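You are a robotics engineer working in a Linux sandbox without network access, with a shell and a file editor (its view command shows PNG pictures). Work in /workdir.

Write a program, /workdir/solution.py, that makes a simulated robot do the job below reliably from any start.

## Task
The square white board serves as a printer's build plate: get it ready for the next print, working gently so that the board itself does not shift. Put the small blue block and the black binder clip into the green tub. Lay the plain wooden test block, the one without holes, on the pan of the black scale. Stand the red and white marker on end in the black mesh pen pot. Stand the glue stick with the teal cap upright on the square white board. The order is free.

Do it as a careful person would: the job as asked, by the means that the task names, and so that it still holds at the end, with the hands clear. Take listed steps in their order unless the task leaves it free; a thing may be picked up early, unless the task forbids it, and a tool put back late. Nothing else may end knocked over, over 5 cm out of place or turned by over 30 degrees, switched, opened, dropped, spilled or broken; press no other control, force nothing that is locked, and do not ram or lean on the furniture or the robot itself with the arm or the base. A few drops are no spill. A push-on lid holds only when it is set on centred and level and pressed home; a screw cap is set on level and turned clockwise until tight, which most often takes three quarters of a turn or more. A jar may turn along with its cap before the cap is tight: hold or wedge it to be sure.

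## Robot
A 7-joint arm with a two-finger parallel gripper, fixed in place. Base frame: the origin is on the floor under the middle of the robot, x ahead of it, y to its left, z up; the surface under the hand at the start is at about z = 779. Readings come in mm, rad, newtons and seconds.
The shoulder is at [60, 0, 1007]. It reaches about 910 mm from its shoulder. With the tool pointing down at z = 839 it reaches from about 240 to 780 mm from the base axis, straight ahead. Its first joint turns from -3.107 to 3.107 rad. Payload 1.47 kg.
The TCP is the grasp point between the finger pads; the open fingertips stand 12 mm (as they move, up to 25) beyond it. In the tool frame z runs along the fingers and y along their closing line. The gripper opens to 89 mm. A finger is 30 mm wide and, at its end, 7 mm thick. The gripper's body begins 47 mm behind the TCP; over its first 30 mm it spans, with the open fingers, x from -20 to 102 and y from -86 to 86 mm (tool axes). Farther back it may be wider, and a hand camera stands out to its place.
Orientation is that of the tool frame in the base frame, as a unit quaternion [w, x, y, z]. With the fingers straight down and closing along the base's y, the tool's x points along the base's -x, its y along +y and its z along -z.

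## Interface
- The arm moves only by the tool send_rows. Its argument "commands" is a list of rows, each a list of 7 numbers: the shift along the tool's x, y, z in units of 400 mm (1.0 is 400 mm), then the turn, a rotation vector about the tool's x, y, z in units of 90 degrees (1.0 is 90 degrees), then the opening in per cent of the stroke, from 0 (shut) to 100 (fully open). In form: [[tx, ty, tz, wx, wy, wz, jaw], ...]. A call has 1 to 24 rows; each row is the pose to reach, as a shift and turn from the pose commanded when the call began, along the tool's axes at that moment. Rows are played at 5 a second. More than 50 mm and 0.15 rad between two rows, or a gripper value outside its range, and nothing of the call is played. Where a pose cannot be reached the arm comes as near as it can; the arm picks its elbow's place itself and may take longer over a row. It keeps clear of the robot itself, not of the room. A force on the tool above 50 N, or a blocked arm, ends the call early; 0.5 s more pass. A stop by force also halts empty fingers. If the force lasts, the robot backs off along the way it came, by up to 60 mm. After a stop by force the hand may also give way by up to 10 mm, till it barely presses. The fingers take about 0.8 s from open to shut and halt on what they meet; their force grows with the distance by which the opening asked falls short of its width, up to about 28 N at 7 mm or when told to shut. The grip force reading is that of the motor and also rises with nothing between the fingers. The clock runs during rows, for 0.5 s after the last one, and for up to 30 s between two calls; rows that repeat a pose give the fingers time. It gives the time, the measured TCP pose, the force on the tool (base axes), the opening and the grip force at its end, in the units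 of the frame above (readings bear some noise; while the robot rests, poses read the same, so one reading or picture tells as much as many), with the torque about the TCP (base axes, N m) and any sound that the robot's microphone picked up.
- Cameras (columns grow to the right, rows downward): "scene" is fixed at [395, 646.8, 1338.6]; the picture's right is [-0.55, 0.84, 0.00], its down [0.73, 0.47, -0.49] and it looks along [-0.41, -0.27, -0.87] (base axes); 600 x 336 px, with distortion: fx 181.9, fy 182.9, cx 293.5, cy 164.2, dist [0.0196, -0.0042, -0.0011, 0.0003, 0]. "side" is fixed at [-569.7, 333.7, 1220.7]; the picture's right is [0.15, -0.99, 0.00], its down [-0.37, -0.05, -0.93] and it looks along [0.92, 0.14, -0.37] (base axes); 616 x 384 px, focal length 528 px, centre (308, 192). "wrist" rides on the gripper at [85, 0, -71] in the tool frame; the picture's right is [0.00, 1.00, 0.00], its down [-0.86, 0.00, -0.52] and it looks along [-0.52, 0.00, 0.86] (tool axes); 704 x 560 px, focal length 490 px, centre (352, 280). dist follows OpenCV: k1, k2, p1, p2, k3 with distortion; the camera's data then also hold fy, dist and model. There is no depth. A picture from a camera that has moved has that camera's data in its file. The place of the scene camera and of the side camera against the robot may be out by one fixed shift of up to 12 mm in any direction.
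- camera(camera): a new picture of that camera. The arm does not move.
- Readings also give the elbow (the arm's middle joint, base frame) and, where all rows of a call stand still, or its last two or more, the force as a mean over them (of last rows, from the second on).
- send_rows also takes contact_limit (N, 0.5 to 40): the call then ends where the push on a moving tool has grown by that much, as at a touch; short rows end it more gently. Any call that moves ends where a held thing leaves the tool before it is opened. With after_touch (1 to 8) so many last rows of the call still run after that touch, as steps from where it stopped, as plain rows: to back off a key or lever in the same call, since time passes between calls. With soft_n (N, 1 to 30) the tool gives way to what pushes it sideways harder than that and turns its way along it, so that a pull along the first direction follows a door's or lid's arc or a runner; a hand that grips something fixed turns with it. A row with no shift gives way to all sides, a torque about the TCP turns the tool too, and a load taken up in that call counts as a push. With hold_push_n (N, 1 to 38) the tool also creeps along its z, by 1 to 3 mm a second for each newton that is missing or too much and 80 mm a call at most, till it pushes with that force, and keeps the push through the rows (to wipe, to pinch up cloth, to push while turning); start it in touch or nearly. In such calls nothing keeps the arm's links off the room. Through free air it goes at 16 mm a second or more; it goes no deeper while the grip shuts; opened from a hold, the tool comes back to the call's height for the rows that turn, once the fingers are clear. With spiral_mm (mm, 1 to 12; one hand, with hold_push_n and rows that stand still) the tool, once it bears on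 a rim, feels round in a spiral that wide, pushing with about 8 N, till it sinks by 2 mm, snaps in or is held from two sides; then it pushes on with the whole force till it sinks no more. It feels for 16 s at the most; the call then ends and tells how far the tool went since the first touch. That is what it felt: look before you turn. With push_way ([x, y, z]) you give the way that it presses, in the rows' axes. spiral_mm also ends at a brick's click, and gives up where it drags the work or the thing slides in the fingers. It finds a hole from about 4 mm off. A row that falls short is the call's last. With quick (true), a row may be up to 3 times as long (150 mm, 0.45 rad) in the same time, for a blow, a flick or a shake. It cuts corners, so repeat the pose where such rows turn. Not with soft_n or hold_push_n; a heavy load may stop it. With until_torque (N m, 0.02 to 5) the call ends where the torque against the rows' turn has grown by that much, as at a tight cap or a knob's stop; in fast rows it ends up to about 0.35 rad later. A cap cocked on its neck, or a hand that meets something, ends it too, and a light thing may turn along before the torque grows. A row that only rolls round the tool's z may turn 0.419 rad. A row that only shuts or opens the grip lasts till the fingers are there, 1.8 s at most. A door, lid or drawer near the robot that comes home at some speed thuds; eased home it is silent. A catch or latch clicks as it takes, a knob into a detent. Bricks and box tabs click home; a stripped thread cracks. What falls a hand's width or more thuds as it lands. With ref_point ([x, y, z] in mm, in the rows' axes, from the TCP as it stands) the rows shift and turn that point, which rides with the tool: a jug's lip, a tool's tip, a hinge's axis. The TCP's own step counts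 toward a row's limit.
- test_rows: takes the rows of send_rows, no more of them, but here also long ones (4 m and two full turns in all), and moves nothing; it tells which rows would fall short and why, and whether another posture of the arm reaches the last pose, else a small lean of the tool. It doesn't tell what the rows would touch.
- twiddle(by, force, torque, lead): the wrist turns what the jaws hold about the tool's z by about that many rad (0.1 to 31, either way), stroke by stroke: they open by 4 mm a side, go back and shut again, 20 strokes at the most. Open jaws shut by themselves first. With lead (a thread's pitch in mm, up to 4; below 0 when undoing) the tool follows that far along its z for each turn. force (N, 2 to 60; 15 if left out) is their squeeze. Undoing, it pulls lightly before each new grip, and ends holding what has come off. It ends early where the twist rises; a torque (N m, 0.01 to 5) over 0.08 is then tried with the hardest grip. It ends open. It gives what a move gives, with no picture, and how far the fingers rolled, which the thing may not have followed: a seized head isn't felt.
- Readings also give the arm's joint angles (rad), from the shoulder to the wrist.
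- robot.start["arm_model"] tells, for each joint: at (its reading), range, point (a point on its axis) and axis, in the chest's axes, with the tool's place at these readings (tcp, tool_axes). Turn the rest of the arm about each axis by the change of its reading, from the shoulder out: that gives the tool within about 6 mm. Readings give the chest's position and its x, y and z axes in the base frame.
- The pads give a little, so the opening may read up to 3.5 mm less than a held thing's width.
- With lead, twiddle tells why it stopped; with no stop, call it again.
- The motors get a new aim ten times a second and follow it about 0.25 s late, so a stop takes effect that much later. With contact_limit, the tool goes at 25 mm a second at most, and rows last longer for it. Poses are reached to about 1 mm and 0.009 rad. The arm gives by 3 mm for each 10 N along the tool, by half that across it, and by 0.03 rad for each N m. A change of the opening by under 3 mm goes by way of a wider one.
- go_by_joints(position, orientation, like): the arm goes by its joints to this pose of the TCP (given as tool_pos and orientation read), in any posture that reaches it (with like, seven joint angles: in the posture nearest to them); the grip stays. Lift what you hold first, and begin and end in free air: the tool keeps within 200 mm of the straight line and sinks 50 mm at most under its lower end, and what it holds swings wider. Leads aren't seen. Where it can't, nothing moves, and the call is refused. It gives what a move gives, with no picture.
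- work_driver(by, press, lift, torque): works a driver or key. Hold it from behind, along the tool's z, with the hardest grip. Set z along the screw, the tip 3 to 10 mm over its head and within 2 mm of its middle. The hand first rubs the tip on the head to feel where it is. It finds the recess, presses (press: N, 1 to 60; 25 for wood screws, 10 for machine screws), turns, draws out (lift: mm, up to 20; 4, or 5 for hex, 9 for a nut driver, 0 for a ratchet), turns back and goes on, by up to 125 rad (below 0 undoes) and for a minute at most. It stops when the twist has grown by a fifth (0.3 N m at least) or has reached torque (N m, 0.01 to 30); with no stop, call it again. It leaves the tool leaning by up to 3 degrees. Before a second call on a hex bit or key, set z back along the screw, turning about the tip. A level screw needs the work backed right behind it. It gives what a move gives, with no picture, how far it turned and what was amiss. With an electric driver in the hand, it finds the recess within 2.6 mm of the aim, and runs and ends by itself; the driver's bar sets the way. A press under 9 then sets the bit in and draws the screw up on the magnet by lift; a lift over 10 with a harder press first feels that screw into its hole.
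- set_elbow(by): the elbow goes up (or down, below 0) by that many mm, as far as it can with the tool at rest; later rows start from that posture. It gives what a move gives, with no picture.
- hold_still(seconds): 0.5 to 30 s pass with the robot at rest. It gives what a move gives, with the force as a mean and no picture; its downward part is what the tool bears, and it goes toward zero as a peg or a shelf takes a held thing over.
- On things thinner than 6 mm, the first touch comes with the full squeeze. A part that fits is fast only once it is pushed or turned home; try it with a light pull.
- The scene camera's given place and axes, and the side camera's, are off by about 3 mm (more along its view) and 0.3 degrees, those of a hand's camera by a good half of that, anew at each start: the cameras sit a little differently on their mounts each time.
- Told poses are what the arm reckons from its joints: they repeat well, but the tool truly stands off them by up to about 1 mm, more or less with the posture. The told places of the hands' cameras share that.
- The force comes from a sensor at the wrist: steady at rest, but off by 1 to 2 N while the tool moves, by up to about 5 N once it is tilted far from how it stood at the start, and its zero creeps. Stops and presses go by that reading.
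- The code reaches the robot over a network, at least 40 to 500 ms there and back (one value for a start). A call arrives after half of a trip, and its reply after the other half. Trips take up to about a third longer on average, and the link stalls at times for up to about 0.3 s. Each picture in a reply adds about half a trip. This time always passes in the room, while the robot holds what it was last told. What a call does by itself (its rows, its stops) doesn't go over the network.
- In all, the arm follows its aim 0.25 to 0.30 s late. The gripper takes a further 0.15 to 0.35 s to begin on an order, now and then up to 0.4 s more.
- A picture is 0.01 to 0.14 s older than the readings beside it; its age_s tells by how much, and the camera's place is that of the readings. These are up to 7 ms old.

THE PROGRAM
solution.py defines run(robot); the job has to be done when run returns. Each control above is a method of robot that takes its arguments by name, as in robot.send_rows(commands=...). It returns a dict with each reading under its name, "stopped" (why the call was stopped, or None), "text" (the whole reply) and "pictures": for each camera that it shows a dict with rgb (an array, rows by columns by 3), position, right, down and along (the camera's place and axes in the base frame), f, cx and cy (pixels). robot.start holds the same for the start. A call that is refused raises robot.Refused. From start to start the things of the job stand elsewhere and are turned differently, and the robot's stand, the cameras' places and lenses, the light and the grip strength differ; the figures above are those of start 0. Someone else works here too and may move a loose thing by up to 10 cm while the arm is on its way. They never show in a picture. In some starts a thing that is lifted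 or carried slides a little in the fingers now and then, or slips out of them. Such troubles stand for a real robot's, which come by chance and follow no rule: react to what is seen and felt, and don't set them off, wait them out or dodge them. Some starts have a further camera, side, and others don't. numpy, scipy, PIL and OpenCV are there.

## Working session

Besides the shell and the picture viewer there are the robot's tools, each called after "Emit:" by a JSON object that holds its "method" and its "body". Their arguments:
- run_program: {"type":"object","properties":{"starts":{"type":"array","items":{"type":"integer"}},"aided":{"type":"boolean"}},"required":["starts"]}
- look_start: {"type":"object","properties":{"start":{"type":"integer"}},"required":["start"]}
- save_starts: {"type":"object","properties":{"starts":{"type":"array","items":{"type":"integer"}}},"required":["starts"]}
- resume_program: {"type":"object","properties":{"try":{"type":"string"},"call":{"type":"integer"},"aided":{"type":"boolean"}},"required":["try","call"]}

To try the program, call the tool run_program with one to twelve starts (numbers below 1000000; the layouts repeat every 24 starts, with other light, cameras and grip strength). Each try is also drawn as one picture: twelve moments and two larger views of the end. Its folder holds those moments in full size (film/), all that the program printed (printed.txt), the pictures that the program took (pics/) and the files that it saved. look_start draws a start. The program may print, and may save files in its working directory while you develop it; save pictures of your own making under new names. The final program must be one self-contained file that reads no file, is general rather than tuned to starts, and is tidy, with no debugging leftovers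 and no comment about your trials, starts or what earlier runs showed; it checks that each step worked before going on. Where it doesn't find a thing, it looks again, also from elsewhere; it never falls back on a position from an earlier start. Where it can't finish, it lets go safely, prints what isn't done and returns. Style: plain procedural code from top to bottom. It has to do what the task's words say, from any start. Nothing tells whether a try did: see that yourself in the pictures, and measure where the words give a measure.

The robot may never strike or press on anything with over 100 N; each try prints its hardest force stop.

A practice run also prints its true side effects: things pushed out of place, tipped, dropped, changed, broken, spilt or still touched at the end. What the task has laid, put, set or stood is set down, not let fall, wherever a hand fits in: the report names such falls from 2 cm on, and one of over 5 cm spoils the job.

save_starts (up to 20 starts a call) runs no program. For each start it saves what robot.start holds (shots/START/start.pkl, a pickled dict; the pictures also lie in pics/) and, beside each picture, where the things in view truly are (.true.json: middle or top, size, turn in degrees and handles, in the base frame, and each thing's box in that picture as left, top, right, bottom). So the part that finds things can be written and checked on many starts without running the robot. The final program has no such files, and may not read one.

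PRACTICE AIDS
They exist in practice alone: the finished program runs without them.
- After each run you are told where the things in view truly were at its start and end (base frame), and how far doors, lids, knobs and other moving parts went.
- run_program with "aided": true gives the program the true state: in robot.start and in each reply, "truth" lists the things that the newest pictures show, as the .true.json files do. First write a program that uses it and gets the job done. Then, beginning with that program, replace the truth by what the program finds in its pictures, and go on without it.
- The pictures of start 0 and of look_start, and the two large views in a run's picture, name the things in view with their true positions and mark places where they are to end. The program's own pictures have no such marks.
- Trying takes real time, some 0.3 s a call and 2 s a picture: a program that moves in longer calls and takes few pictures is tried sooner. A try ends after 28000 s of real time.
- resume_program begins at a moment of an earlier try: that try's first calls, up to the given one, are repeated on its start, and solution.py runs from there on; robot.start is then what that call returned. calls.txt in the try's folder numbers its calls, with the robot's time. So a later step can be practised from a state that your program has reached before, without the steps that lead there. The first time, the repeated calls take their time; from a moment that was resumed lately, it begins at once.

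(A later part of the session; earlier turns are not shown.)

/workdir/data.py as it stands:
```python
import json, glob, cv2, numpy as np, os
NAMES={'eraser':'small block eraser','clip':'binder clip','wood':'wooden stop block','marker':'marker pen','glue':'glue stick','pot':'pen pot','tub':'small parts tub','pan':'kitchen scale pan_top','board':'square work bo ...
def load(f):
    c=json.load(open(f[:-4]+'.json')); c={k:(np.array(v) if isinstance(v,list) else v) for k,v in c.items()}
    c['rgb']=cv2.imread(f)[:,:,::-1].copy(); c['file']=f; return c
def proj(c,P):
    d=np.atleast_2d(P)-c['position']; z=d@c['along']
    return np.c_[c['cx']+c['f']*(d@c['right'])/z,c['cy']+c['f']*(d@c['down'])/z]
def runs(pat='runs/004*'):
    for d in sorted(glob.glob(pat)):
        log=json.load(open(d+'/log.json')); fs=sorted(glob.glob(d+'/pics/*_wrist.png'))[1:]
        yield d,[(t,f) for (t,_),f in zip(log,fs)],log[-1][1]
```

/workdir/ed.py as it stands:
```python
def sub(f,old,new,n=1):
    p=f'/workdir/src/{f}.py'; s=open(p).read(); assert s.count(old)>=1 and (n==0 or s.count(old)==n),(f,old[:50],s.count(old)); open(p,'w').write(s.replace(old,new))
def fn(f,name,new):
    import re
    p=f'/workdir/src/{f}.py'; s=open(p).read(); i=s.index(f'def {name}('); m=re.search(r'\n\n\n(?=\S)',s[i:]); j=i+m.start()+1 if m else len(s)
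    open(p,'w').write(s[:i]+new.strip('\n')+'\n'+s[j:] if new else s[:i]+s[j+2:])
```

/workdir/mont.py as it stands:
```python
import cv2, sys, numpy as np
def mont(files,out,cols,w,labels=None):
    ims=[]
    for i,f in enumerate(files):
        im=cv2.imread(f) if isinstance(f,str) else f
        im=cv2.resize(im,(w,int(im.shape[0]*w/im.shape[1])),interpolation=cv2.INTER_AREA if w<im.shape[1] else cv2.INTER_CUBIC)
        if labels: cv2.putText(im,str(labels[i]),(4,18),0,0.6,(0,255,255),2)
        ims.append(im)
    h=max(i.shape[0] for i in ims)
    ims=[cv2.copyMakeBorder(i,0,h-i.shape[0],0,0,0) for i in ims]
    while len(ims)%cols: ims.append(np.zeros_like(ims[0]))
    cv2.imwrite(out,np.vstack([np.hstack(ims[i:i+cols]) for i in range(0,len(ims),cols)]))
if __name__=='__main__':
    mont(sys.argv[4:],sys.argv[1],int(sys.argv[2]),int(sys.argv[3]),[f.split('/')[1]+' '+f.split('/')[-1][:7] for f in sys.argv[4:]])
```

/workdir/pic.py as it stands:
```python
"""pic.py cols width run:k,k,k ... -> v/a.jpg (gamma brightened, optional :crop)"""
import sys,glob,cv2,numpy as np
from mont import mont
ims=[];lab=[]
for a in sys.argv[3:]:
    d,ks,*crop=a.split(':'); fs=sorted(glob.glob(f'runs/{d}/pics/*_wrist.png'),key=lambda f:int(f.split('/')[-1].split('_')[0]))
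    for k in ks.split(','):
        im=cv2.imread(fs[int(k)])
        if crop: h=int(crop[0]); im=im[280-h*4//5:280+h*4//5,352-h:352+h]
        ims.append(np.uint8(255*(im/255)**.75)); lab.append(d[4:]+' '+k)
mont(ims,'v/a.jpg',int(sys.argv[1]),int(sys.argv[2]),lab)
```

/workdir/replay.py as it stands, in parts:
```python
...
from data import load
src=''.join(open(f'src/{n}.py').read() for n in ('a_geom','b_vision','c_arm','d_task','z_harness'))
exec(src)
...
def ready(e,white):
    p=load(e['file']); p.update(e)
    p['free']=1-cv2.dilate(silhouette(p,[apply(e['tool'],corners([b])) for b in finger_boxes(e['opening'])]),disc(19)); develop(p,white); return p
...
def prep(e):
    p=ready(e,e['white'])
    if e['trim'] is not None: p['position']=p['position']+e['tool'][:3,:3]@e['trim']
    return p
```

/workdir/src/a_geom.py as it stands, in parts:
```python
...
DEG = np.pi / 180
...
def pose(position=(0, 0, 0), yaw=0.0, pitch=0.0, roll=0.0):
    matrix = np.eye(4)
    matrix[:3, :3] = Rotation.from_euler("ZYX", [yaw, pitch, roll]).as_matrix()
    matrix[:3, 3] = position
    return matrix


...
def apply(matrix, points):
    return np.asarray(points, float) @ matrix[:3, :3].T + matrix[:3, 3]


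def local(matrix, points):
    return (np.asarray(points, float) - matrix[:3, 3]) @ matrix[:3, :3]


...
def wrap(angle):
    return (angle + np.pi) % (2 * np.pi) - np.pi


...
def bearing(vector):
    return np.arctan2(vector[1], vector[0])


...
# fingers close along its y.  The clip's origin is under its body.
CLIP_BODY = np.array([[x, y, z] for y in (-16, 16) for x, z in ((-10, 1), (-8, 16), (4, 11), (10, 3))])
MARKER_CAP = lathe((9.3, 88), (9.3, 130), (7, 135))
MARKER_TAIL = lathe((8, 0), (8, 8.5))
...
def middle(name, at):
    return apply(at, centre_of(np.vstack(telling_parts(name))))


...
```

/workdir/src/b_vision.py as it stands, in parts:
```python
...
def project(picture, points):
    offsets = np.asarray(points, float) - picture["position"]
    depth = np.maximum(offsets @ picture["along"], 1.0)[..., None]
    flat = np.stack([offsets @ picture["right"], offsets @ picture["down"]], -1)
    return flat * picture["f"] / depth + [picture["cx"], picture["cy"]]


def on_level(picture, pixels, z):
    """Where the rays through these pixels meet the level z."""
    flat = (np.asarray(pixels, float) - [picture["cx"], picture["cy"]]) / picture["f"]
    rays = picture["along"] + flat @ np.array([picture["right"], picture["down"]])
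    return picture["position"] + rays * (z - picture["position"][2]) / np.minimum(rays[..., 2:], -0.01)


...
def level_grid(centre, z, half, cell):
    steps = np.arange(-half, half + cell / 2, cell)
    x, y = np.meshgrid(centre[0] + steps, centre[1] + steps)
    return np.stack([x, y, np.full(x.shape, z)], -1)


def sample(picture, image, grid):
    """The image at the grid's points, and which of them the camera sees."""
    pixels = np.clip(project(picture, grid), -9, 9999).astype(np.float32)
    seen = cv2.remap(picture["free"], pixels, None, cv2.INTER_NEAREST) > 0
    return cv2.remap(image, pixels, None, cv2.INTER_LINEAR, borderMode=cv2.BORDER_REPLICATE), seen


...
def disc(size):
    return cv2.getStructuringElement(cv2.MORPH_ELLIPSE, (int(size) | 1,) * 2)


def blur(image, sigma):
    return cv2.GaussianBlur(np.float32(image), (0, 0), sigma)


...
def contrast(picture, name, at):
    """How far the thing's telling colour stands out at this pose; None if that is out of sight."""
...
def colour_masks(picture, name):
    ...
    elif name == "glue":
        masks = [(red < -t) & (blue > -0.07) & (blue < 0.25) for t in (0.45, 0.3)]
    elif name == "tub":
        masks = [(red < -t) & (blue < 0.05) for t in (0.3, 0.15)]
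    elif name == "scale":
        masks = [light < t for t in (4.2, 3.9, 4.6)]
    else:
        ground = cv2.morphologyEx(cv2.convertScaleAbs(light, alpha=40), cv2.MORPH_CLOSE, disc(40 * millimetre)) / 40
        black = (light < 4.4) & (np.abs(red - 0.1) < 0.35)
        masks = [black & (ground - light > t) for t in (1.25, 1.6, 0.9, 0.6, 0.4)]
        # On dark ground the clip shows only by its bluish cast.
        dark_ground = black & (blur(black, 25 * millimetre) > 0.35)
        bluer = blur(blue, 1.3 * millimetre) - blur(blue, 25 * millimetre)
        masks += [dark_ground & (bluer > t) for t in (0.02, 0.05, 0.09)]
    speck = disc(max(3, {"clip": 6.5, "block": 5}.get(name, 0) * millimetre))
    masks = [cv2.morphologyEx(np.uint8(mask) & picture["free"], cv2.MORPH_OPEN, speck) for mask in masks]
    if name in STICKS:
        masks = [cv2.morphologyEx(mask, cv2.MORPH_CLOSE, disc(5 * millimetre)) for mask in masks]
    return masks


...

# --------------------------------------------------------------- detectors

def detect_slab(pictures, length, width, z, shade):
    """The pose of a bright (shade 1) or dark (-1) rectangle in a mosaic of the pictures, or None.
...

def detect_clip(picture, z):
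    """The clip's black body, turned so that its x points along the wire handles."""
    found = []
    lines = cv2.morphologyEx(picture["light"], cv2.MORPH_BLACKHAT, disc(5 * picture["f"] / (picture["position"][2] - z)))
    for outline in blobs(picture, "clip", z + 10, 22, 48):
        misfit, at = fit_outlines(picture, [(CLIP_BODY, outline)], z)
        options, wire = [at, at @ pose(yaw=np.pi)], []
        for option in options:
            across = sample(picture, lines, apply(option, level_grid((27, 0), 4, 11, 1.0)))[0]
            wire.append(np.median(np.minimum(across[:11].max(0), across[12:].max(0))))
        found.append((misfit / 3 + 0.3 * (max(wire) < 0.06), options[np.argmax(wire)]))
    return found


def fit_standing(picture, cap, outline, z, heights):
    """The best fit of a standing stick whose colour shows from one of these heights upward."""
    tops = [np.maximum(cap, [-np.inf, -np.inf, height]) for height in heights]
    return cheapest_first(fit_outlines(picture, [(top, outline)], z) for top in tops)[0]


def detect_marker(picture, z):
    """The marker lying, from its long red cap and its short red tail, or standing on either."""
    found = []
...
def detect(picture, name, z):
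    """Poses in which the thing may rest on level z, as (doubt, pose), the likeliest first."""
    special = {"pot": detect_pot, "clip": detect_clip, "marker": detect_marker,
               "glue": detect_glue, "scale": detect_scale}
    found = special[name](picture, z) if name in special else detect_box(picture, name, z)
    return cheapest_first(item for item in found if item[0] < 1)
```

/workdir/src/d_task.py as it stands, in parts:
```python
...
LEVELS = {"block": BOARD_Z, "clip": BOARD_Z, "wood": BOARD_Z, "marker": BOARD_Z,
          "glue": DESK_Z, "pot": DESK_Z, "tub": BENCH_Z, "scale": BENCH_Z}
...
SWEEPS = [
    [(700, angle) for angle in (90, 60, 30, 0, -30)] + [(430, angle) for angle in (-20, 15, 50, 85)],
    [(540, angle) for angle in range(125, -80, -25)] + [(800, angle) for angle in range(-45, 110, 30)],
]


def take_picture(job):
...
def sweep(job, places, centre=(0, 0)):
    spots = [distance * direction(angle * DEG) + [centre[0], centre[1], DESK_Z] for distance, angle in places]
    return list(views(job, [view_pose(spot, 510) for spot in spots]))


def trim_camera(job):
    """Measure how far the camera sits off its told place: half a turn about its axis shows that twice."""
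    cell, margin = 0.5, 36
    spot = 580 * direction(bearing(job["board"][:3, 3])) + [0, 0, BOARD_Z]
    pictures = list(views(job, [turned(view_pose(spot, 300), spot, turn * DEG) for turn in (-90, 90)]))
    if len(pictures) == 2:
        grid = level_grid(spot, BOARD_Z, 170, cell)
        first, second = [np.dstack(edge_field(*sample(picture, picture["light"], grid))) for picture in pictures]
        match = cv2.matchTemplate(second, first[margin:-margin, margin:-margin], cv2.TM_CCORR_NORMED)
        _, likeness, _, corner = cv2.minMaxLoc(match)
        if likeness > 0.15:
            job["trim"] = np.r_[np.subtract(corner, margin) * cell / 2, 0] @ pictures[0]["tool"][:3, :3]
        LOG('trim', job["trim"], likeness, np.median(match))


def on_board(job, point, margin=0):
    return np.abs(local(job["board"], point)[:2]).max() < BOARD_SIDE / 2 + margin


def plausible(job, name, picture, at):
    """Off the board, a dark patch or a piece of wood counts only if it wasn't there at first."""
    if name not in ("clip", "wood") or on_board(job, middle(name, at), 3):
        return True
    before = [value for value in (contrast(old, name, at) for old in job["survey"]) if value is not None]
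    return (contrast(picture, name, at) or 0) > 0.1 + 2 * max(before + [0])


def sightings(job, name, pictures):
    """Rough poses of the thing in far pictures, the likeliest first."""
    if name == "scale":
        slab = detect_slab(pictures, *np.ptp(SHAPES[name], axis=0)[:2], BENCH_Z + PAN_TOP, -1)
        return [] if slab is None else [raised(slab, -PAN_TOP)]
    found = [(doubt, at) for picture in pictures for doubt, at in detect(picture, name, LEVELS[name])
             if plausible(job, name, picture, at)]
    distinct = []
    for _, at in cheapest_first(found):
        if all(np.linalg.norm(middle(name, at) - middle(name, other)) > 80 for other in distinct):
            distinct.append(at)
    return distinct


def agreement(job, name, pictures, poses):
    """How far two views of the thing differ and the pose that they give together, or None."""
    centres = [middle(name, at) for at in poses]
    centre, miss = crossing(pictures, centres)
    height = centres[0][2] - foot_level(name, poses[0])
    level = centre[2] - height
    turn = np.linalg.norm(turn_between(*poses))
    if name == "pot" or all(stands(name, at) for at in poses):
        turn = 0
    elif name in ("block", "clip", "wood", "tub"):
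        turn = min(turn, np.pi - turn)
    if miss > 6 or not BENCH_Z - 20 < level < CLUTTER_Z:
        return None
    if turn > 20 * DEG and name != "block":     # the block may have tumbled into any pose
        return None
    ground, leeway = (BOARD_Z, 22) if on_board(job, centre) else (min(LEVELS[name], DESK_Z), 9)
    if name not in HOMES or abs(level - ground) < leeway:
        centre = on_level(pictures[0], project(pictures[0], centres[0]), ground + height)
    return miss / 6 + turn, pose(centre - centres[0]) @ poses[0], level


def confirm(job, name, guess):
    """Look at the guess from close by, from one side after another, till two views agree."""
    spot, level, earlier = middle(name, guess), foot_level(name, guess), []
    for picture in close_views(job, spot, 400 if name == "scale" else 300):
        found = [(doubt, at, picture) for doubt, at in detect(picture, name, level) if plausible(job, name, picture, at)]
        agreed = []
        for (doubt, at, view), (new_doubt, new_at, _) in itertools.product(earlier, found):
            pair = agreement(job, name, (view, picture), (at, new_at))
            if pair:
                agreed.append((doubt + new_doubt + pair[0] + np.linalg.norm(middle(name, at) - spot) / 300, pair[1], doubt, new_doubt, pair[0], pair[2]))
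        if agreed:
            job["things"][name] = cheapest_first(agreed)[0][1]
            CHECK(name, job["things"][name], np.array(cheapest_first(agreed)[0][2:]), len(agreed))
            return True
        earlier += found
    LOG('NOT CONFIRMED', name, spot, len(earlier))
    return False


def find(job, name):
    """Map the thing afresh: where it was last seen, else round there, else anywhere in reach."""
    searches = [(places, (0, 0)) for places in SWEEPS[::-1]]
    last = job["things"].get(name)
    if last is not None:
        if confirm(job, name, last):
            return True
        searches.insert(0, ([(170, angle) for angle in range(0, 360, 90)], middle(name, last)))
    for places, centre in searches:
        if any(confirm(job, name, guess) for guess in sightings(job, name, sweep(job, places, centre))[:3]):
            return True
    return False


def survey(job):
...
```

```bash
cd /workdir && cat > t.py <<'EOF'
from replay import *
import pickle
from mont import mont
E,R=pickle.load(open('v/clip.pkl','rb')); ims=[];lab=[]
for i in (34,58,71,208,211,214,221,232,240,250,296,313,315,317,321,329,381,395,427,428):
    e=E[i]; p=load(e['file']); im=np.uint8(255*(p['rgb'][...,::-1]/255)**.7); o=R[i][0][0]
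    for u,l in ((e['u'],f"{i} {e['run'][1:3]}{e['run'][8:]}"),(project(p,[o[3],o[4],795]),f"F {o[0]:.2f} l{o[1]:.1f}")):
        ims.append(cv2.resize(cv2.getRectSubPix(im,(130,130),tuple(u)),(200,200),interpolation=cv2.INTER_CUBIC)); lab.append(l)
mont(ims,'v/a.jpg',8,170,lab)
EOF
python t.py
```

```text
(no output)
```

View /workdir/v/a.jpg

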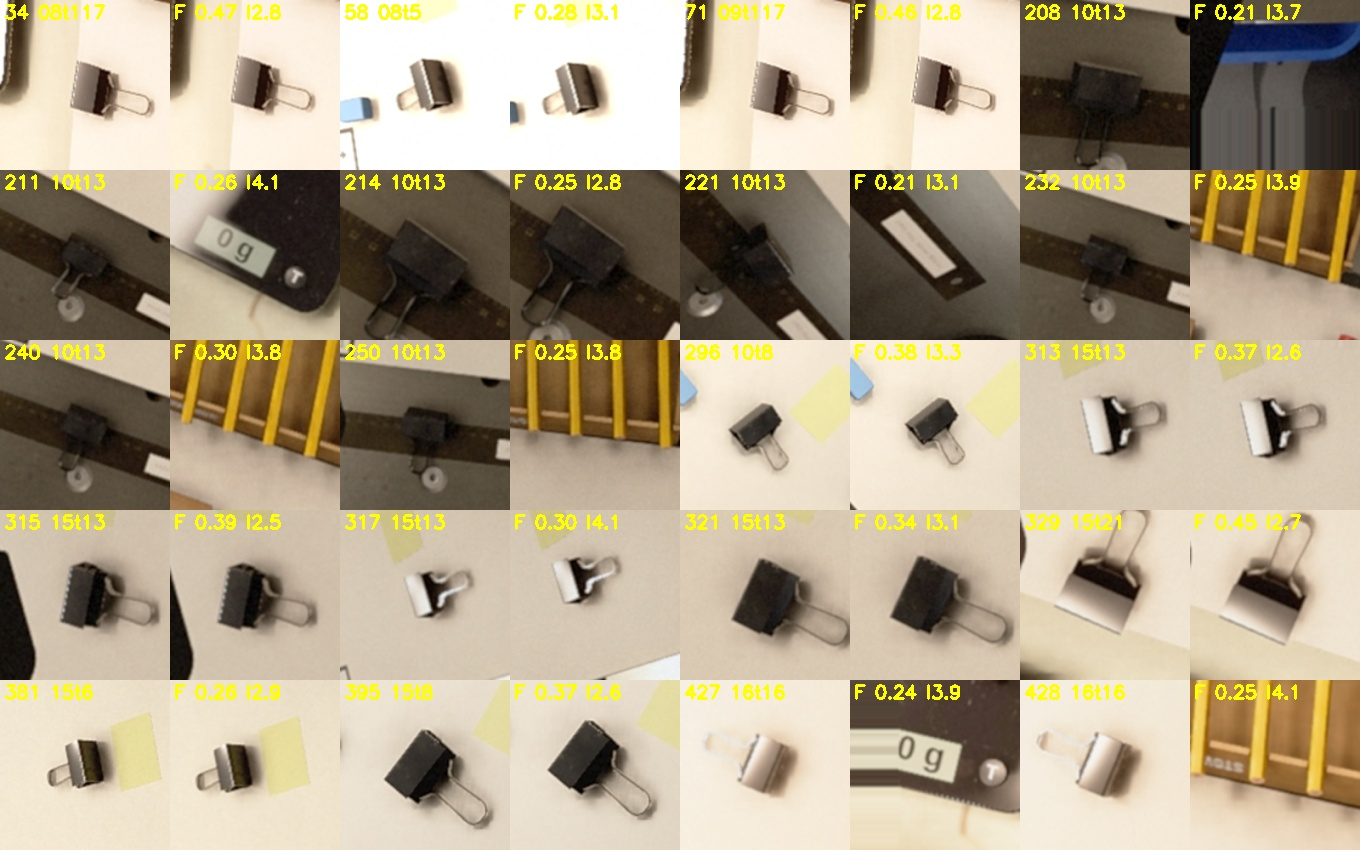

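```bash
cd /workdir && cat > t_clip.py <<'EOF'
from replay import *
import pickle
from multiprocessing import Pool
cv2.setNumThreads(1)
TOP=np.array([(-7.5,-16,15),(7.5,-16,15),(7.5,16,15),(-7.5,16,15),(-7.5,-16,15)])
WIRE=np.array([(11.5,-10,6),(17,-5.3,6),(38,-6.7,6),(41.5,-3,6),(41.5,3,6),(38,6.7,6),(17,5.3,6),(11.5,10,6),(11.5,-10,6)])
def maps(picture,grid,eps,sp):
    l,seen=sample(picture,picture['light'],grid); sm=blur(l,1.0)
    f=np.stack([cv2.Sobel(sm, cv2.CV_32F, 1, 0), cv2.Sobel(sm, cv2.CV_32F, 0, 1)]) / 8; m=np.hypot(*f)
    x,y=f/(m+(eps if eps>0 else .004-eps*blur(m,4)))*cv2.erode(np.uint8(seen), disc(5))
    a,b=blur(x*x-y*y,.7),blur(2*x*y,.7)
    M=[np.float32(-np.cos(t*np.pi/6))*a-np.float32(np.sin(t*np.pi/6))*b for t in range(12)]
    return [(m+cv2.dilate(m,disc(sp)))/2 for m in M]
def strokes(M,poly,m):
    n=M[0].shape[0]
    for a,b in zip(poly,poly[1:]):
        f=M[int(round(bearing(b-a)/(15*DEG)))%12]; k=int(np.linalg.norm(b-a)/2.2)
        if k<2: continue
        yield np.maximum(sum(f[m+y:n-m+y,m+x:n-m+x] for x,y,_ in np.int32(np.round(np.linspace(a,b,2*k+1)[1::2])))/k,0.02)
def det(picture,z,eps,sp,cell=1.0):
    c=on_level(picture,(picture['cx'],picture['cy']),z); m=44
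    G=[level_grid(c,z+h,.75*(picture['position'][2]-z)+45,cell) for h in (15,6)]
    A,B=[maps(picture,g,eps,sp) for g in G]; best=0; yaws=0
    black=(picture['light']<4.4)&(np.abs(picture['red']-.1)<.25)&(picture['blue']>-.45)
    for yaw in np.arange(72)*5*DEG:
        S=[*strokes(A,apply(pose(yaw=yaw),TOP)/cell,m),*strokes(B,apply(pose(yaw=yaw),WIRE)/cell,m)]; sc=S[0]
        for s in S[1:]: sc*=s
        yaws=np.where(sc>best,np.float32(yaw),yaws); best=np.maximum(best,sc)
    out=[]
    for i in zip(*np.nonzero((best==cv2.dilate(best,np.ones((41,41))))&(best>.12**10))):
        x,y,_=G[0][m:-m,m:-m][i]
        k=sample(picture,np.float32(black),apply(pose((x,y,z),yaws[i]),level_grid((0,0),8,12,1)))[0].mean()
        out.append((best[i]**.1,k,0,x,y,yaws[i]))
    return np.array(sorted(out,reverse=True))
def one(a):
    e,*par=a; return det(prep(e),e['raw']['clip']['foot_top_z'][0],*par)
if __name__=='__main__':
    E,R=pickle.load(open('v/clip.pkl','rb'))
    ok=[i for i,(e,r) in enumerate(zip(E,R)) if r[2]==1 and e['raw']['clip']['tilt']<15]
    dark=[i for i in ok if 770<E[i]['raw']['clip']['foot_top_z'][0]<784]; norm=[i for i in ok if i not in dark][::6]+[427,428,381,58,317,313]
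    print(len(dark),len(norm))
    for par in eval(sys.argv[1]):
      for nm,I in (('dark',dark),('norm',norm)):
        O=Pool(2).map(one,[(E[i],*par) for i in I]); rows=[]
        for i,o in zip(I,O):
            t=E[i]['true']['clip']; d=np.hypot(*(o[:,3:5]-t[:2,3]).T); a=np.abs(wrap(o[:,5]-bearing(t[:,0])))/DEG; g=(d<10)&(a<15); k=g.argmax(); f=(d>10)&(o[:,1]>.2)
            rows.append((o[k,0]*g[k],o[f,0].max() if f.any() else 0,o[k,1],d[k]*g[k],a[k]*g[k]))
        r=np.array(rows); q=lambda c,p:np.percentile(r[:,c],p).round(2).tolist()
        print(par,nm,'top1 %.2f'%(r[:,0]>r[:,1]).mean(),'true',q(0,[5,25,50,90]),'false',q(1,[50,90,100]),'black',q(2,[0,5,50]),'err',q(3,[50,95]),q(4,[50,95]))
EOF
python t_clip.py "[(.02,1),(.008,1),(-.5,1),(.008,3),(-.5,3),(-1,3)]"
```

```text
45 59
(0.02, 1) dark top1 0.64 true [0.0, 0.14, 0.2, 0.31] false [0.16, 0.19, 0.21] black [0.04, 0.13, 0.93] err [1.4, 5.23] [2.0, 6.8]
(0.02, 1) norm top1 0.88 true [0.0, 0.31, 0.37, 0.45] false [0.16, 0.19, 0.31] black [0.11, 0.28, 0.79] err [1.82, 6.05] [2.0, 4.1]
(0.008, 1) dark top1 0.62 true [0.0, 0.18, 0.24, 0.38] false [0.2, 0.24, 0.26] black [0.01, 0.05, 0.93] err [1.66, 5.25] [2.0, 7.0]
(0.008, 1) norm top1 0.93 true [0.0, 0.4, 0.46, 0.54] false [0.19, 0.23, 0.4] black [0.11, 0.28, 0.79] err [1.79, 6.11] [2.0, 4.1]Traceback (most recent call last):
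  File "/workdir/t_clip.py", line 46, in <module>
    t=E[i]['true']['clip']; d=np.hypot(*(o[:,3:5]-t[:2,3]).T); a=np.abs(wrap(o[:,5]-bearing(t[:,0])))/DEG; g=(d<10)&(a<15); k=g.argmax(); f=(d>10)&(o[:,1]>.2)
                                         ~^^^^^^^
IndexError: too many indices for array: array is 1-dimensional, but 2 were indexed
```

```bash
cd /workdir && sed -i 's/    return np.array(sorted(out,reverse=True))/    return np.array(sorted(out+[(0,0,0,0,0,0)],reverse=True))/; s/q(4,\[50,95\]))/q(4,[50,95]),[i for i,x in zip(I,r) if x[0]<=x[1]])/' t_clip.py && python t_clip.py "[(-.5,1),(.008,3),(-.5,3),(.004,3)]"
```

```text
45 59
(-0.5, 1) dark top1 0.58 true [0.0, 0.0, 0.13, 0.19] false [0.0, 0.13, 0.14] black [0.0, 0.0, 0.85] err [0.74, 2.61] [1.0, 6.0] [195, 198, 202, 204, 205, 208, 209, 212, 213, 216, 218, 221, 223, 224, 232, 236, 240, 241, 242]
(-0.5, 1) norm top1 0.97 true [0.13, 0.21, 0.24, 0.29] false [0.0, 0.0, 0.17] black [0.11, 0.25, 0.79] err [1.64, 5.72] [2.0, 5.0] [317, 313]
(0.008, 3) dark top1 0.78 true [0.0, 0.3, 0.34, 0.5] false [0.28, 0.32, 0.35] black [0.04, 0.14, 0.95] err [1.46, 2.83] [2.0, 7.0] [195, 209, 216, 221, 223, 232, 236, 240, 241, 242]
(0.008, 3) norm top1 0.97 true [0.31, 0.5, 0.56, 0.61] false [0.25, 0.29, 0.49] black [0.11, 0.29, 0.77] err [1.88, 5.72] [2.0, 4.1] [317, 313]
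(-0.5, 3) dark top1 0.71 true [0.0, 0.14, 0.18, 0.25] false [0.14, 0.16, 0.18] black [0.05, 0.15, 0.96] err [1.46, 2.62] [2.0, 5.6] [195, 198, 209, 212, 216, 218, 221, 223, 232, 236, 240, 241, 242]
(-0.5, 3) norm top1 0.97 true [0.19, 0.27, 0.3, 0.34] false [0.13, 0.15, 0.22] black [0.11, 0.29, 0.78] err [1.72, 5.72] [2.0, 4.1] [317, 313]
(0.004, 3) dark top1 0.69 true [0.0, 0.33, 0.38, 0.53] false [0.32, 0.37, 0.4] black [0.04, 0.09, 0.95] err [1.65, 3.39] [2.0, 7.0] [193, 195, 208, 209, 213, 216, 221, 223, 232, 236, 240, 241, 242, 250]
(0.004, 3) norm top1 0.97 true [0.39, 0.55, 0.6, 0.67] false [0.28, 0.34, 0.54] black [0.11, 0.29, 0.77] err [1.82, 5.72] [2.0, 4.1] [317, 313]
```

```bash
cd /workdir && python - <<'EOF'
from ed import *
sub('a_geom','''CLIP_BODY = np.array([[x, y, z] for y in (-16, 16) for x, z in ((-10, 1), (-8, 16), (4, 11), (10, 3))])
''','''CLIP_BODY = np.array([(x, y, z) for y in (-16, 16) for x, z in ((-10, 1), (-7.5, 15), (7.5, 15), (11, 6))])
CLIP_TOP = np.array([(-7.5, -16, 15), (7.5, -16, 15), (7.5, 16, 15), (-7.5, 16, 15)])
CLIP_WIRE = np.array([(11.5, -10, 6), (17, -5.3, 6), (38, -6.7, 6), (41.5, -3, 6),
                      (41.5, 3, 6), (38, 6.7, 6), (17, 5.3, 6), (11.5, 10, 6)])
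''')
fn('b_vision','edge_field','''
def edge_field(light, seen, faint=0.02):
    """Brightness gradients, with all edges that aren't faint counting about alike."""
    smooth = blur(light, 1.0)
    field = np.stack([cv2.Sobel(smooth, cv2.CV_32F, 1, 0), cv2.Sobel(smooth, cv2.CV_32F, 0, 1)]) / 8
    return field / (np.hypot(*field) + faint) * cv2.erode(np.uint8(seen), disc(5))
''')
sub('b_vision','''

# --------------------------------------------------------------- detectors''','''

def line_maps(field):
    """Twelve maps of how clearly an edge or a thin line runs at 0, 15, 30, ... degrees."""
    x, y = field
    even, odd = blur(y * y - x * x, 0.7), blur(-2 * x * y, 0.7)
    maps = [np.float32(np.cos(angle) * even + np.sin(angle) * odd) for angle in np.arange(12) * 30 * DEG]
    return [(strength + cv2.dilate(strength, disc(3))) / 2 for strength in maps]


def polygon_match(maps, polygon, margin):
    """For each cell inside the margin, the product of how clearly the polygon's sides show there."""
    end, match = len(maps[0]) - margin, 1
    for a, b in zip(polygon, np.roll(polygon, -1, 0)):
        strength = maps[round(bearing(b - a) / (15 * DEG)) % 12]
        count = int(np.linalg.norm(b - a) / 2.2)
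        cells = np.linspace(a, b, 2 * count + 1)[1::2].round().astype(int)
        side = sum(strength[margin + y:end + y, margin + x:end + x] for x, y, _ in cells) / count
        match = match * np.maximum(side, 0.02)
    return match


# --------------------------------------------------------------- detectors''')
fn('b_vision','detect_clip','''
def detect_clip(picture, z):
    """The clip by the edges of its top and by its wire handles, since glare may turn its black to white."""
    margin, sides = 44, len(CLIP_TOP) + len(CLIP_WIRE)
    centre, half = on_level(picture, (picture["cx"], picture["cy"]), z), round(0.75 * (picture["position"][2] - z))
    layers = []
    for polygon in (CLIP_TOP, CLIP_WIRE):
        grid = level_grid(centre, z + polygon[0, 2], half + margin, 1.0)
        layers.append((line_maps(edge_field(*sample(picture, picture["light"], grid), faint=0.008)), polygon))
    best, yaws = 0, 0
    for yaw in np.arange(72) * 5 * DEG:
        top, wire = [polygon_match(maps, apply(pose(yaw=yaw), polygon), margin) for maps, polygon in layers]
        best, yaws = np.maximum(top * wire, best), np.where(top * wire > best, yaw, yaws)
    peaks = (best == cv2.dilate(best, np.ones((41, 41)))) & (best > 0.26 ** sides)
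    black = np.float32((picture["light"] < 4.4) & (np.abs(picture["red"] - 0.1) < 0.25) & (picture["blue"] > -0.45))
    found = []
    for score, spot, yaw in zip(best[peaks] ** (1 / sides), level_grid(centre, z, half, 1.0)[peaks], yaws[peaks]):
        at = pose(spot, yaw)
        if sample(picture, black, apply(at, level_grid((0, 0), 8, 12, 1.0)))[0].mean() > 0.1:
            found.append(((0.26 / score) ** 2, at))
    return found
''')
sub('b_vision','''        black = (light < 4.4) & (np.abs(red - 0.1) < 0.35)
        masks = [black & (ground - light > t) for t in (1.25, 1.6, 0.9, 0.6, 0.4)]
        # On dark ground the clip shows only by its bluish cast.
        dark_ground = black & (blur(black, 25 * millimetre) > 0.35)
        bluer = blur(blue, 1.3 * millimetre) - blur(blue, 25 * millimetre)
        masks += [dark_ground & (bluer > t) for t in (0.02, 0.05, 0.09)]
''','''        masks = [(ground - light > t) & (light < 4.4) & (np.abs(red - 0.1) < 0.35) for t in (1.25, 1.6, 0.9, 0.6, 0.4)]
''')
EOF
cat > t_clip3.py <<'EOF'
from replay import *
import pickle
from multiprocessing import Pool
cv2.setNumThreads(1)
S=pickle.load(open('v/set.pkl','rb'))
def one(d):
    P=S[d]; job={'survey':[prep(e) for e in P[:9]],'board':P[-1]['board']}; rows=[]
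    sel=P[1:9:2]+P[9:60:4]+(P[24:58] if d[5:] in('010_start13','016_start3','010_start0','010_start22') else [])
    for e in sel:
        if e['opening']<80: continue
        p=prep(e); t=e['true'].get('clip'); vis='clip' in e['raw']
        for doubt,at in detect(p,'clip',785 if not vis or e['raw']['clip']['foot_top_z'][0]==785 else 779):
            good=t is not None and np.linalg.norm((at-t)[:2,3])<25
            before=[v for v in (contrast(o,'clip',at) for o in job['survey']) if v is not None]
            rows.append((d[5:],e['k'],good,e['raw']['clip']['foot_top_z'][0] if vis else 0,.26/doubt**.5,contrast(p,'clip',at) or 0,max(before+[0]),*local(job['board'],at[:3,3])[:2],plausible(job,'clip',p,at)))
    return rows
D=[d for d in S if d[5:8] in('009','010','016')]
R=sum(Pool(2).map(one,D,1),[]); pickle.dump(R,open('v/clip3.pkl','wb'))
EOF
time python t_clip3.py; cat > t.py <<'EOF'
import pickle,numpy as np,collections
R=pickle.load(open('v/clip3.pkl','rb'))
for z in sorted({r[3] for r in R if r[2]}):
    q=np.array([r[4:] for r in R if r[2] and r[3]==z]); print(z,len(q),'score',np.percentile(q[:,0],[0,10,50]).round(2),'contrast',np.percentile(q[:,1],[0,10,50]).round(2),'plaus',q[:,-1].mean().round(2))
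F=[r for r in R if not r[2]]; print(len(F),sum(r[-1] for r in F))
c=collections.defaultdict(list)
for r in F: c[int(round(r[7]/40)*40),int(round(r[8]/40)*40)].append(r)
for k,v in sorted(c.items(),key=lambda x:-sum(r[-1] for r in x[1]))[:14]: print(k,len(v),sum(r[-1] for r in v),round(max(r[4] for r in v),2),[(r[0],r[1]) for r in v if r[-1]][:2])
EOF
python t.py
```

```text
747.0 23 score [0.27 0.28 0.37] contrast [-1.53 -0.49  1.59] plaus 0.52
760.0 5 score [0.4  0.46 0.57] contrast [1.01 1.01 1.58] plaus 1.0
764.0 85 score [0.28 0.39 0.55] contrast [-1.75  0.13  0.56] plaus 0.92
780.0 17 score [0.34 0.38 0.41] contrast [-0.23  0.37  0.85] plaus 0.59
785.0 106 score [0.3  0.47 0.64] contrast [-0.27  0.47  1.42] plaus 1.0
3564 510
(-120, -120) 75 75 0.39 [('009_start112', 30), ('009_start112', 34)]
(-160, -160) 70 59 0.69 [('009_start127', 34), ('010_start0', 42)]
(-440, -160) 94 25 0.4 [('009_start112', 34), ('009_start112', 42)]
(120, 0) 24 24 0.33 [('009_start112', 6), ('009_start133', 8)]
(-480, -200) 61 21 0.39 [('009_start133', 22), ('009_start133', 26)]
(-320, -40) 63 19 0.36 [('009_start123', 26), ('009_start130', 34)]
(-280, -40) 102 18 0.47 [('009_start133', 22), ('009_start133', 26)]
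(-400, -200) 64 17 0.41 [('009_start112', 50), ('010_start0', 42)]
(-240, 0) 107 15 0.44 [('009_start127', 54), ('009_start133', 38)]
(80, 0) 14 14 0.3 [('009_start133', 8), ('009_start133', 18)]
(-240, -40) 164 13 0.39 [('009_start130', 34), ('009_start130', 38)]
(-200, -160) 14 13 0.66 [('010_start0', 30), ('010_start0', 34)]
(-320, 0) 130 12 0.37 [('009_start112', 54), ('009_start112', 54)]
(-440, -200) 174 11 0.49 [('009_start123', 26), ('010_start0', 52)]
real	5m1.022s
user	9m19.867s
sys	0m1.708s
```

```bash
cd /workdir && cat > t.py <<'EOF'
import pickle,numpy as np,collections
R=pickle.load(open('v/clip3.pkl','rb'))
print([tuple(np.round(r[4:7],2).tolist()) for r in R if r[2] and r[3]==780])
F=[r for r in R if not r[2] and r[4]>.35 and r[7]>-380 and not(r[0] in('010_start0','016_start3') and abs(r[7]+180)<40 and abs(r[8]+160)<60)]; print(len(F))
for nm,f in (('old',lambda r:r[5]>.1+2*r[6]),('d.2',lambda r:r[5]>.2+r[6]),('d.1',lambda r:r[5]>.1+r[6]),('d0',lambda r:r[5]>r[6])):
    print(nm,sum(f(r) for r in F),np.mean([f(r) for r in R if r[2] and r[3]==780]))
print([(r[0],r[1],*np.round(r[4:9],2).tolist()) for r in F if r[4]>.43])
print([(r[1],round(float(r[4]),2)) for r in R if r[2] and r[0]=='016_start16'])
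EOF
python t.py
```

```text
[(0.4099999964237213, 0.7699999809265137, 0.3400000035762787), (0.4099999964237213, 0.3799999952316284, 0.23999999463558197), (0.44999998807907104, 1.059999942779541, 0.38999998569488525), (0.38999998569488525, 1.4800000190734863, 0.41999998688697815), (0.4099999964237213, 0.7699999809265137, 0.3400000035762787), (0.47999998927116394, 1.309999942779541, 0.23000000417232513), (0.5400000214576721, 0.5600000023841858, 0.5), (0.4099999964237213, 0.3799999952316284, 0.23999999463558197), (0.4000000059604645, 0.8799999952316284, 0.25), (0.3400000035762787, -0.23000000417232513, 0.0), (0.5199999809265137, 0.3499999940395355, 0.5199999809265137), (0.46000000834465027, 1.2400000095367432, 0.2199999988079071), (0.44999998807907104, 1.059999942779541, 0.38999998569488525), (0.4000000059604645, 0.6600000262260437, 0.23000000417232513), (0.5099999904632568, 1.159999966621399, 0.25), (0.3799999952316284, 0.8500000238418579, 0.23999999463558197), (0.38999998569488525, 1.4800000190734863, 0.41999998688697815)]
262
old 5 0.5882352941176471
d.2 5 0.7058823529411765
d.1 5 0.8235294117647058
d0 8 0.8823529411764706
[('009_start117', 2, 0.44, -0.04, 0.0, -46.57, 310.52), ('009_start123', 2, 0.46, -0.03, 0.0, -49.67, 308.81), ('009_start123', 54, 0.45, -1.36, 0.0, -270.46, -14.24), ('010_start0', 2, 0.45, -0.18, 0.0, -56.07, 304.32), ('010_start0', 2, 0.44, 0.12, 0.19, -29.9, 149.46), ('010_start0', 30, 0.44, -1.83, 0.0, -269.55, -23.81), ('010_start0', 34, 0.46, -1.81, 0.0, -269.74, -23.96), ('010_start0', 28, 0.45, -1.82, 0.0, -269.25, -23.52), ('010_start0', 30, 0.44, -1.83, 0.0, -269.55, -23.81), ('010_start0', 33, 0.44, -1.86, 0.0, -272.01, -20.19), ('010_start0', 34, 0.46, -1.81, 0.0, -269.74, -23.96), ('010_start0', 43, 0.47, -1.82, 0.0, -270.32, -23.44), ('010_start0',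 47, 0.44, -1.83, 0.0, -270.15, -23.62), ('010_start0', 51, 0.46, -1.82, 0.0, -270.77, -24.16), ('010_start1', 2, 0.45, -0.68, 0.0, -272.39, -17.32), ('010_start2', 46, 0.47, -1.77, 0.0, -270.97, -15.29), ('010_start22', 45, 0.47, -0.01, 0.0, -244.4, -130.81), ('010_start6', 42, 0.44, -1.53, 0.0, -270.55, -12.52), ('010_start8', 2, 0.43, -0.12, 0.0, -47.95, 306.67), ('016_start11', 2, 0.44, 0.78, 0.78, -240.83, -11.88), ('016_start11', 46, 0.43, -1.89, 0.0, -269.41, -15.57), ('016_start11', 50, 0.51, -0.42, 0.0, -271.86, -17.31)]
[(4, 0.42), (22, 0.54), (42, 0.62), (50, 0.48)]
```

```bash
cd /workdir && python - <<'EOF'
from ed import *
sub('b_vision','(best > 0.26 ** sides)','(best > 0.36 ** sides)')
sub('b_vision','(0.26 / score) ** 2','(0.36 / score) ** 2')
fn('d_task','plausible','''
def candidates(job, name, picture, z):
    """Like detect, but what may well be part of the room counts only if it wasn't there at first."""
    found = []
    for doubt, at in detect(picture, name, z):
        astray = not on_board(job, middle(name, at), 3)
        if {"clip": astray or doubt > 0.75, "wood": astray}.get(name):
            before = max(max(contrast(old, name, at) or 0, 0) for old in job["survey"])
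            if (contrast(picture, name, at) or 0) < 0.1 + 1.3 * before:
                continue
        found.append((doubt, at))
    return found
''')
sub('d_task','''    found = [(doubt, at) for picture in pictures for doubt, at in detect(picture, name, LEVELS[name])
             if plausible(job, name, picture, at)]
''','''    found = [item for picture in pictures for item in candidates(job, name, picture, LEVELS[name])]
''')
sub('d_task','for doubt, at in detect(picture, name, level) if plausible(job, name, picture, at)]','for doubt, at in candidates(job, name, picture, level)]')
sub('d_task','elif name in ("block", "clip", "wood", "tub"):','elif name in ("block", "wood", "tub"):')
fn('d_task','find','''
def find(job, name):
    """Map the thing afresh: where it was last seen, else round there, round the board or anywhere in reach."""
    searches = [(RING, job["board"][:3, 3])] + [(places, (0, 0)) for places in SWEEPS[::-1]]
    last = job["things"].get(name)
    if last is not None:
        if confirm(job, name, last):
            return True
        searches.insert(0, (RING, middle(name, last)))
    for places, centre in searches:
        if any(confirm(job, name, guess) for guess in sightings(job, name, sweep(job, places, centre))[:3]):
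            return True
    return False
''')
sub('d_task''','''range(-45, 110, 30)],
]
''','''range(-45, 110, 30)],
]
RING = [(150, angle) for angle in range(0, 360, 90)]
''')
EOF
grep -n -v "test\|camera" runs/016_start3/log.txt | grep -v "^[0-9]*:  #" | grep "clip\|board\|touch" | cut -c1-130 | head -60; grep -n "BLOCKED" runs/016_start3/log.txt | head -1
```

```text
4:      true clip [423, 544, 793, 68, 0]
10:      true board [327, 538, 782, -44, 0]
41:found clip [443. 537. 794.] err [4.1, -3.5, 0.0] 11 hint
61:===== clip
71:found clip [442. 538. 794.] BIGERR [3.8, -2.8, 0.0] 9 [  0.3    0.71   0.33 778.52] 9
72:clip cost 233.15 lean/roll [0. 0.] 52.0
75:still clip 1.49
77:touch -3.15
80:still clip 1.59
82:      true clip [422, 542, 794, 78, 1]
84:      true clip [421, 542, 855, 78, 1]
86:      true clip [232, 519, 847, 158, 1]
88:      true clip [87, 541, 762, -57, 166]
89:SLIP clip
90:NOT CARRIED clip
105:===== clip
115:found clip [101. 547. 770.] BIGERR [1.4, -2.8, 14.8] -178 [  0.24   0.78   0.14 761.85] 15
116:clip cost 337.18 lean/roll [18.  0.] 52.0
119:still clip 1.83
121:touch 14.07
123:BLOCKED clip
125:===== clip
136:found clip [ 99. 549. 773.] BIGERR [-0.9, -1.4, 17.1] -179 [  0.19   0.36   0.28 764.15] 20
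137:clip cost 359.53 lean/roll [-10.    -9.85] 52.0
141:touch 5.8
147:      true board [320, 544, 782, -47, 0]
148:BAD WIDTH clip 0.0
151:===== clip
162:found clip [ 99. 548. 778.] BIGERR [25.7, 16.0, 22.3] -1 [  0.32   0.83   0.53 769.34] 10
163:clip cost 371.27 lean/roll [18.    9.51] 52.0
166:touch 1.03
172:      true board [320, 546, 782, -47, 0]
173:BAD WIDTH clip 0.0
176:===== clip
186:found clip [100. 548. 777.] BIGERR [-0.4, -2.1, 21.4] -178 [  0.19   0.52   0.49 768.4 ] 15
187:clip cost 390.54 lean/roll [-10.   0.] 52.0
190:touch 7.42
192:BLOCKED clip
194:===== clip
204:found clip [100. 549. 778.] BIGERR [0.0, -1.8, 22.0] -177 [  0.22   0.49   0.45 769.03] 15
205:clip cost 417.63 lean/roll [25.  0.] 52.0
210:touch 6.98
212:BLOCKED clip
214:===== clip
225:found clip [100. 548. 776.] BIGERR [-0.6, -1.8, 21.0] -178 [  0.24   0.56   0.36 767.96] 15
226:clip cost 441.59 lean/roll [-10.     9.85] 52.0
229:touch 4.39
232:BAD WIDTH clip 0.0
235:===== clip
245:found clip [100. 548. 778.] BIGERR [26.1, 16.6, 22.2] 2 [  0.18   0.52   0.41 769.16] 20
246:clip cost 452.34 lean/roll [18.    4.75] 52.0
249:touch 2.34
252:BAD WIDTH clip 0.0
272:touch -2.1
317:touch -4.2
344:touch -4.1
384:touch -2.11
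424:touch -1.91
458:===== clip
470:found clip [100. 548. 777.] BIGERR [25.7, 16.3, 21.7] 3 [  0.21   0.55   0.39 768.73] 15
123:BLOCKED clip
```

```bash
cd /workdir && sed -n '116,150p' runs/016_start3/log.txt | cut -c1-170; python pic.py 3 420 016_start3:$(sed -n '105,148p' runs/016_start3/log.txt | grep -o 'pic[0-9]*' | cut -c4- | awk '{print $1-1}' | sed -n '3,5p' | paste -sd,)
```

```text
clip cost 337.18 lean/roll [18.  0.] 52.0
  #111 send_rows 24 t176.5 [88.4, 537.5, 852.5] o52.0 F[-0.1, -0.1, 0.2] q[1.3, 0.5, 0.1, 1.7, 0.2, 1.2, -2.4]  
  #112 camera pic32
still clip 1.83
  #113 send_rows 22 t179.9 [87.1, 538.2, 805.1] o52.0 F[-0.1, -0.3, 0.9] q[1.3, 0.6, 0.1, 1.7, 0.2, 1.1, -2.4] stopped in row 4: the force on the tool changed by as much 
touch 14.07
  #114 send_rows 1 t180.9 [87.0, 538.1, 808.4] o52.0 F[0.0, -0.3, 0.4] q[1.3, 0.6, 0.1, 1.7, 0.2, 1.1, -2.4]  
BLOCKED clip
  #115 send_rows 3 t182.3 [88.0, 538.2, 853.2] o52.0 F[0.1, -0.3, 0.2] q[1.3, 0.5, 0.1, 1.7, 0.2, 1.2, -2.4]  
===== clip
  #117 send_rows 24 t188.1 [-7.8, 567.9, 979.4] o88.9 F[-0.2, -0.8, -0.4] q[1.8, 0.0, -0.1, 2.2, -0.0, 0.4, -0.0]  
  #119 send_rows 2 t189.5 [-10.2, 567.9, 983.1] o88.9 F[-0.2, -0.6, -0.5] q[1.8, 0.0, -0.1, 2.2, -0.0, 0.4, 0.0]  
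  #120 camera pic33
  #122 send_rows 7 t192.4 [74.8, 588.8, 989.1] o88.9 F[-0.3, -0.3, -0.3] q[1.4, 0.2, -0.1, 1.9, 0.8, 0.9, -1.0]  
  #123 camera pic34
found tub [-14. 604. 788.] err [0.8, 1.0, 0.0] 0 [  0.06   0.1    0.06 759.22] 4
  #125 send_rows 8 t195.4 [98.3, 510.6, 965.6] o88.9 F[-0.3, -0.8, -0.3] q[1.5, -0.1, -0.0, 2.4, 0.0, 0.3, 0.0]  
  #126 camera pic35
  #128 send_rows 7 t198.6 [186.5, 515.2, 971.8] o88.9 F[-0.6, -0.4, -0.6] q[1.4, 0.0, -0.3, 2.2, 0.9, 0.8, -1.0]  
  #129 camera pic36
found clip [ 99. 549. 773.] BIGERR [-0.9, -1.4, 17.1] -179 [  0.19   0.36   0.28 764.15] 20
clip cost 359.53 lean/roll [-10.    -9.85] 52.0
  #131 send_rows 24 t209.0 [100.4, 545.5, 860.9] o52.0 F[-0.2, -0.5, 0.2] q[1.8, 0.4, -0.2, 1.8, -0.1, 1.0, -2.0]  
  #133 send_rows 4 t210.8 [98.4, 551.1, 857.6] o52.0 F[0.0, -0.4, 0.1] q[1.8, 0.4, -0.2, 1.8, -0.2, 1.0, -2.0]  
  #134 send_rows 22 t214.5 [97.3, 551.0, 801.5] o52.0 F[-0.2, -1.0, 1.0] q[1.8, 0.5, -0.2, 1.8, -0.2, 0.8, -2.0] stopped in row 7: the force on the tool changed by as muc
touch 5.8
  #135 send_rows 1 t215.5 [97.2, 550.9, 804.8] o52.0 F[-0.2, -0.4, 0.1] q[1.8, 0.5, -0.2, 1.8, -0.2, 0.9, -2.0]  
  #136 send_rows 2 t217.8 [98.2, 552.4, 808.4] o0.0 F[0.7, -1.2, 5.8] q[1.8, 0.5, -0.2, 1.8, -0.2, 0.9, -2.0]  
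      true block [190, 549, 789, -48, 0]
      true wood [329, 635, 793, -47, 0]
      true marker [323, 412, 794, -142, 0]
      true board [320, 544, 782, -47, 0]
BAD WIDTH clip 0.0
  #137 send_rows 2 t220.0 [98.0, 552.1, 808.4] o52.0 F[-0.2, -0.5, 0.0] q[1.8, 0.5, -0.2, 1.8, -0.2, 0.9, -2.0]  
  #138 send_rows 3 t221.5 [97.3, 550.0, 854.0] o52.0 F[-0.3, -0.4, 0.5] q[1.8, 0.4, -0.2, 1.8, -0.2, 1.0, -2.0]  
```

View /workdir/v/a.jpg

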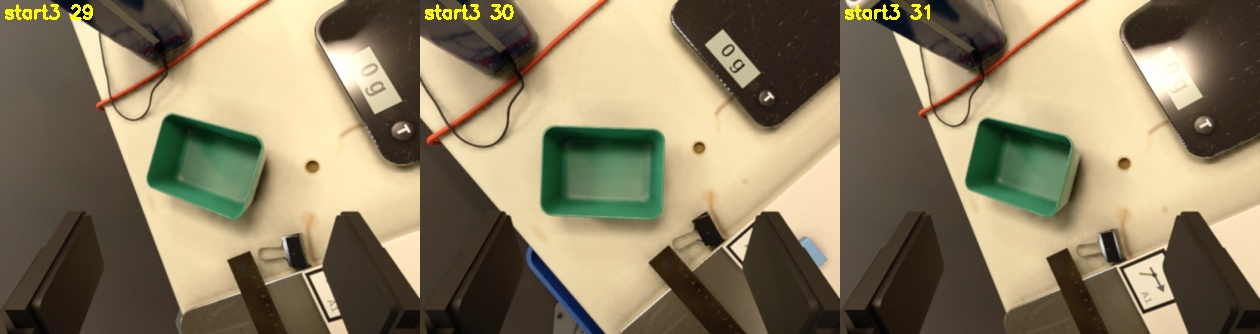

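```bash
cd /workdir && cat > t.py <<'EOF'
from replay import *
from mont import mont
import pickle
S=pickle.load(open('v/set.pkl','rb')); ims=[];lab=[]
for d,k in (('016_start3',35),('016_start16',36),('009_start130',3)):
    P=S['runs/'+d]; p=prep(P[k-1]); B=P[0]['board'] if P[0]['board'] is not None else P[3]['board']
    im=sample(p,p['rgb'],apply(B,level_grid((-170,-130),-6,110,.5)))[0][...,::-1].copy(); im=np.uint8(255*(im/255)**.9)
    for x in (-152.5,-162.5):
        for y in range(-230,-20,20): cv2.circle(im,(int((x+280)*2),int((y+240)*2)),1,(0,0,255),-1)
    ims.append(im); lab.append(d)
mont(ims,'v/a.jpg',3,440,lab)
for d,P in list(S.items())[24::3]:
    pics=[ready(e,np.full(3,200.)) for e in P[:9]]; B=P[4]['board']; b=detect_slab(pics,305,305,785,1); b2=detect_slab([prep(e) for e in P[:9]],305,305,785,1)
    print(d,local(B,b[:3,3]).round(),local(B,b2[:3,3]).round(),round(wrap(4*(bearing(b[:,0])-bearing(B[:,0])))/4/DEG,1))
EOF
python t.py
```

```text
runs/009_start112 [-1. -2.  0.] [-1.  1.  0.] -1.0
runs/009_start127 [-4. -1.  0.] [-1. -3.  0.] -0.4
runs/009_start137 [ 1. -0.  0.] [-1. -2.  0.] -0.4
runs/010_start1 [-2.  1.  0.] [-0. -1.  0.] -0.4
runs/010_start22 [-1.  3.  0.] [-1. -1.  0.] -0.4
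runs/010_start8 [-6. -3.  0.] [-4. -5.  0.] -0.4
runs/015_start22 [-1.  3.  0.] [-1. -1.  0.] -0.4
runs/015_start8 [-4. -5.  0.] [-1. -3.  0.] -0.4
runs/016_start16 [-1. -2.  0.] [-1. -2.  0.] -1.0
runs/016_start3 [1. 4. 0.] [ 1. -1.  0.] -0.4
```

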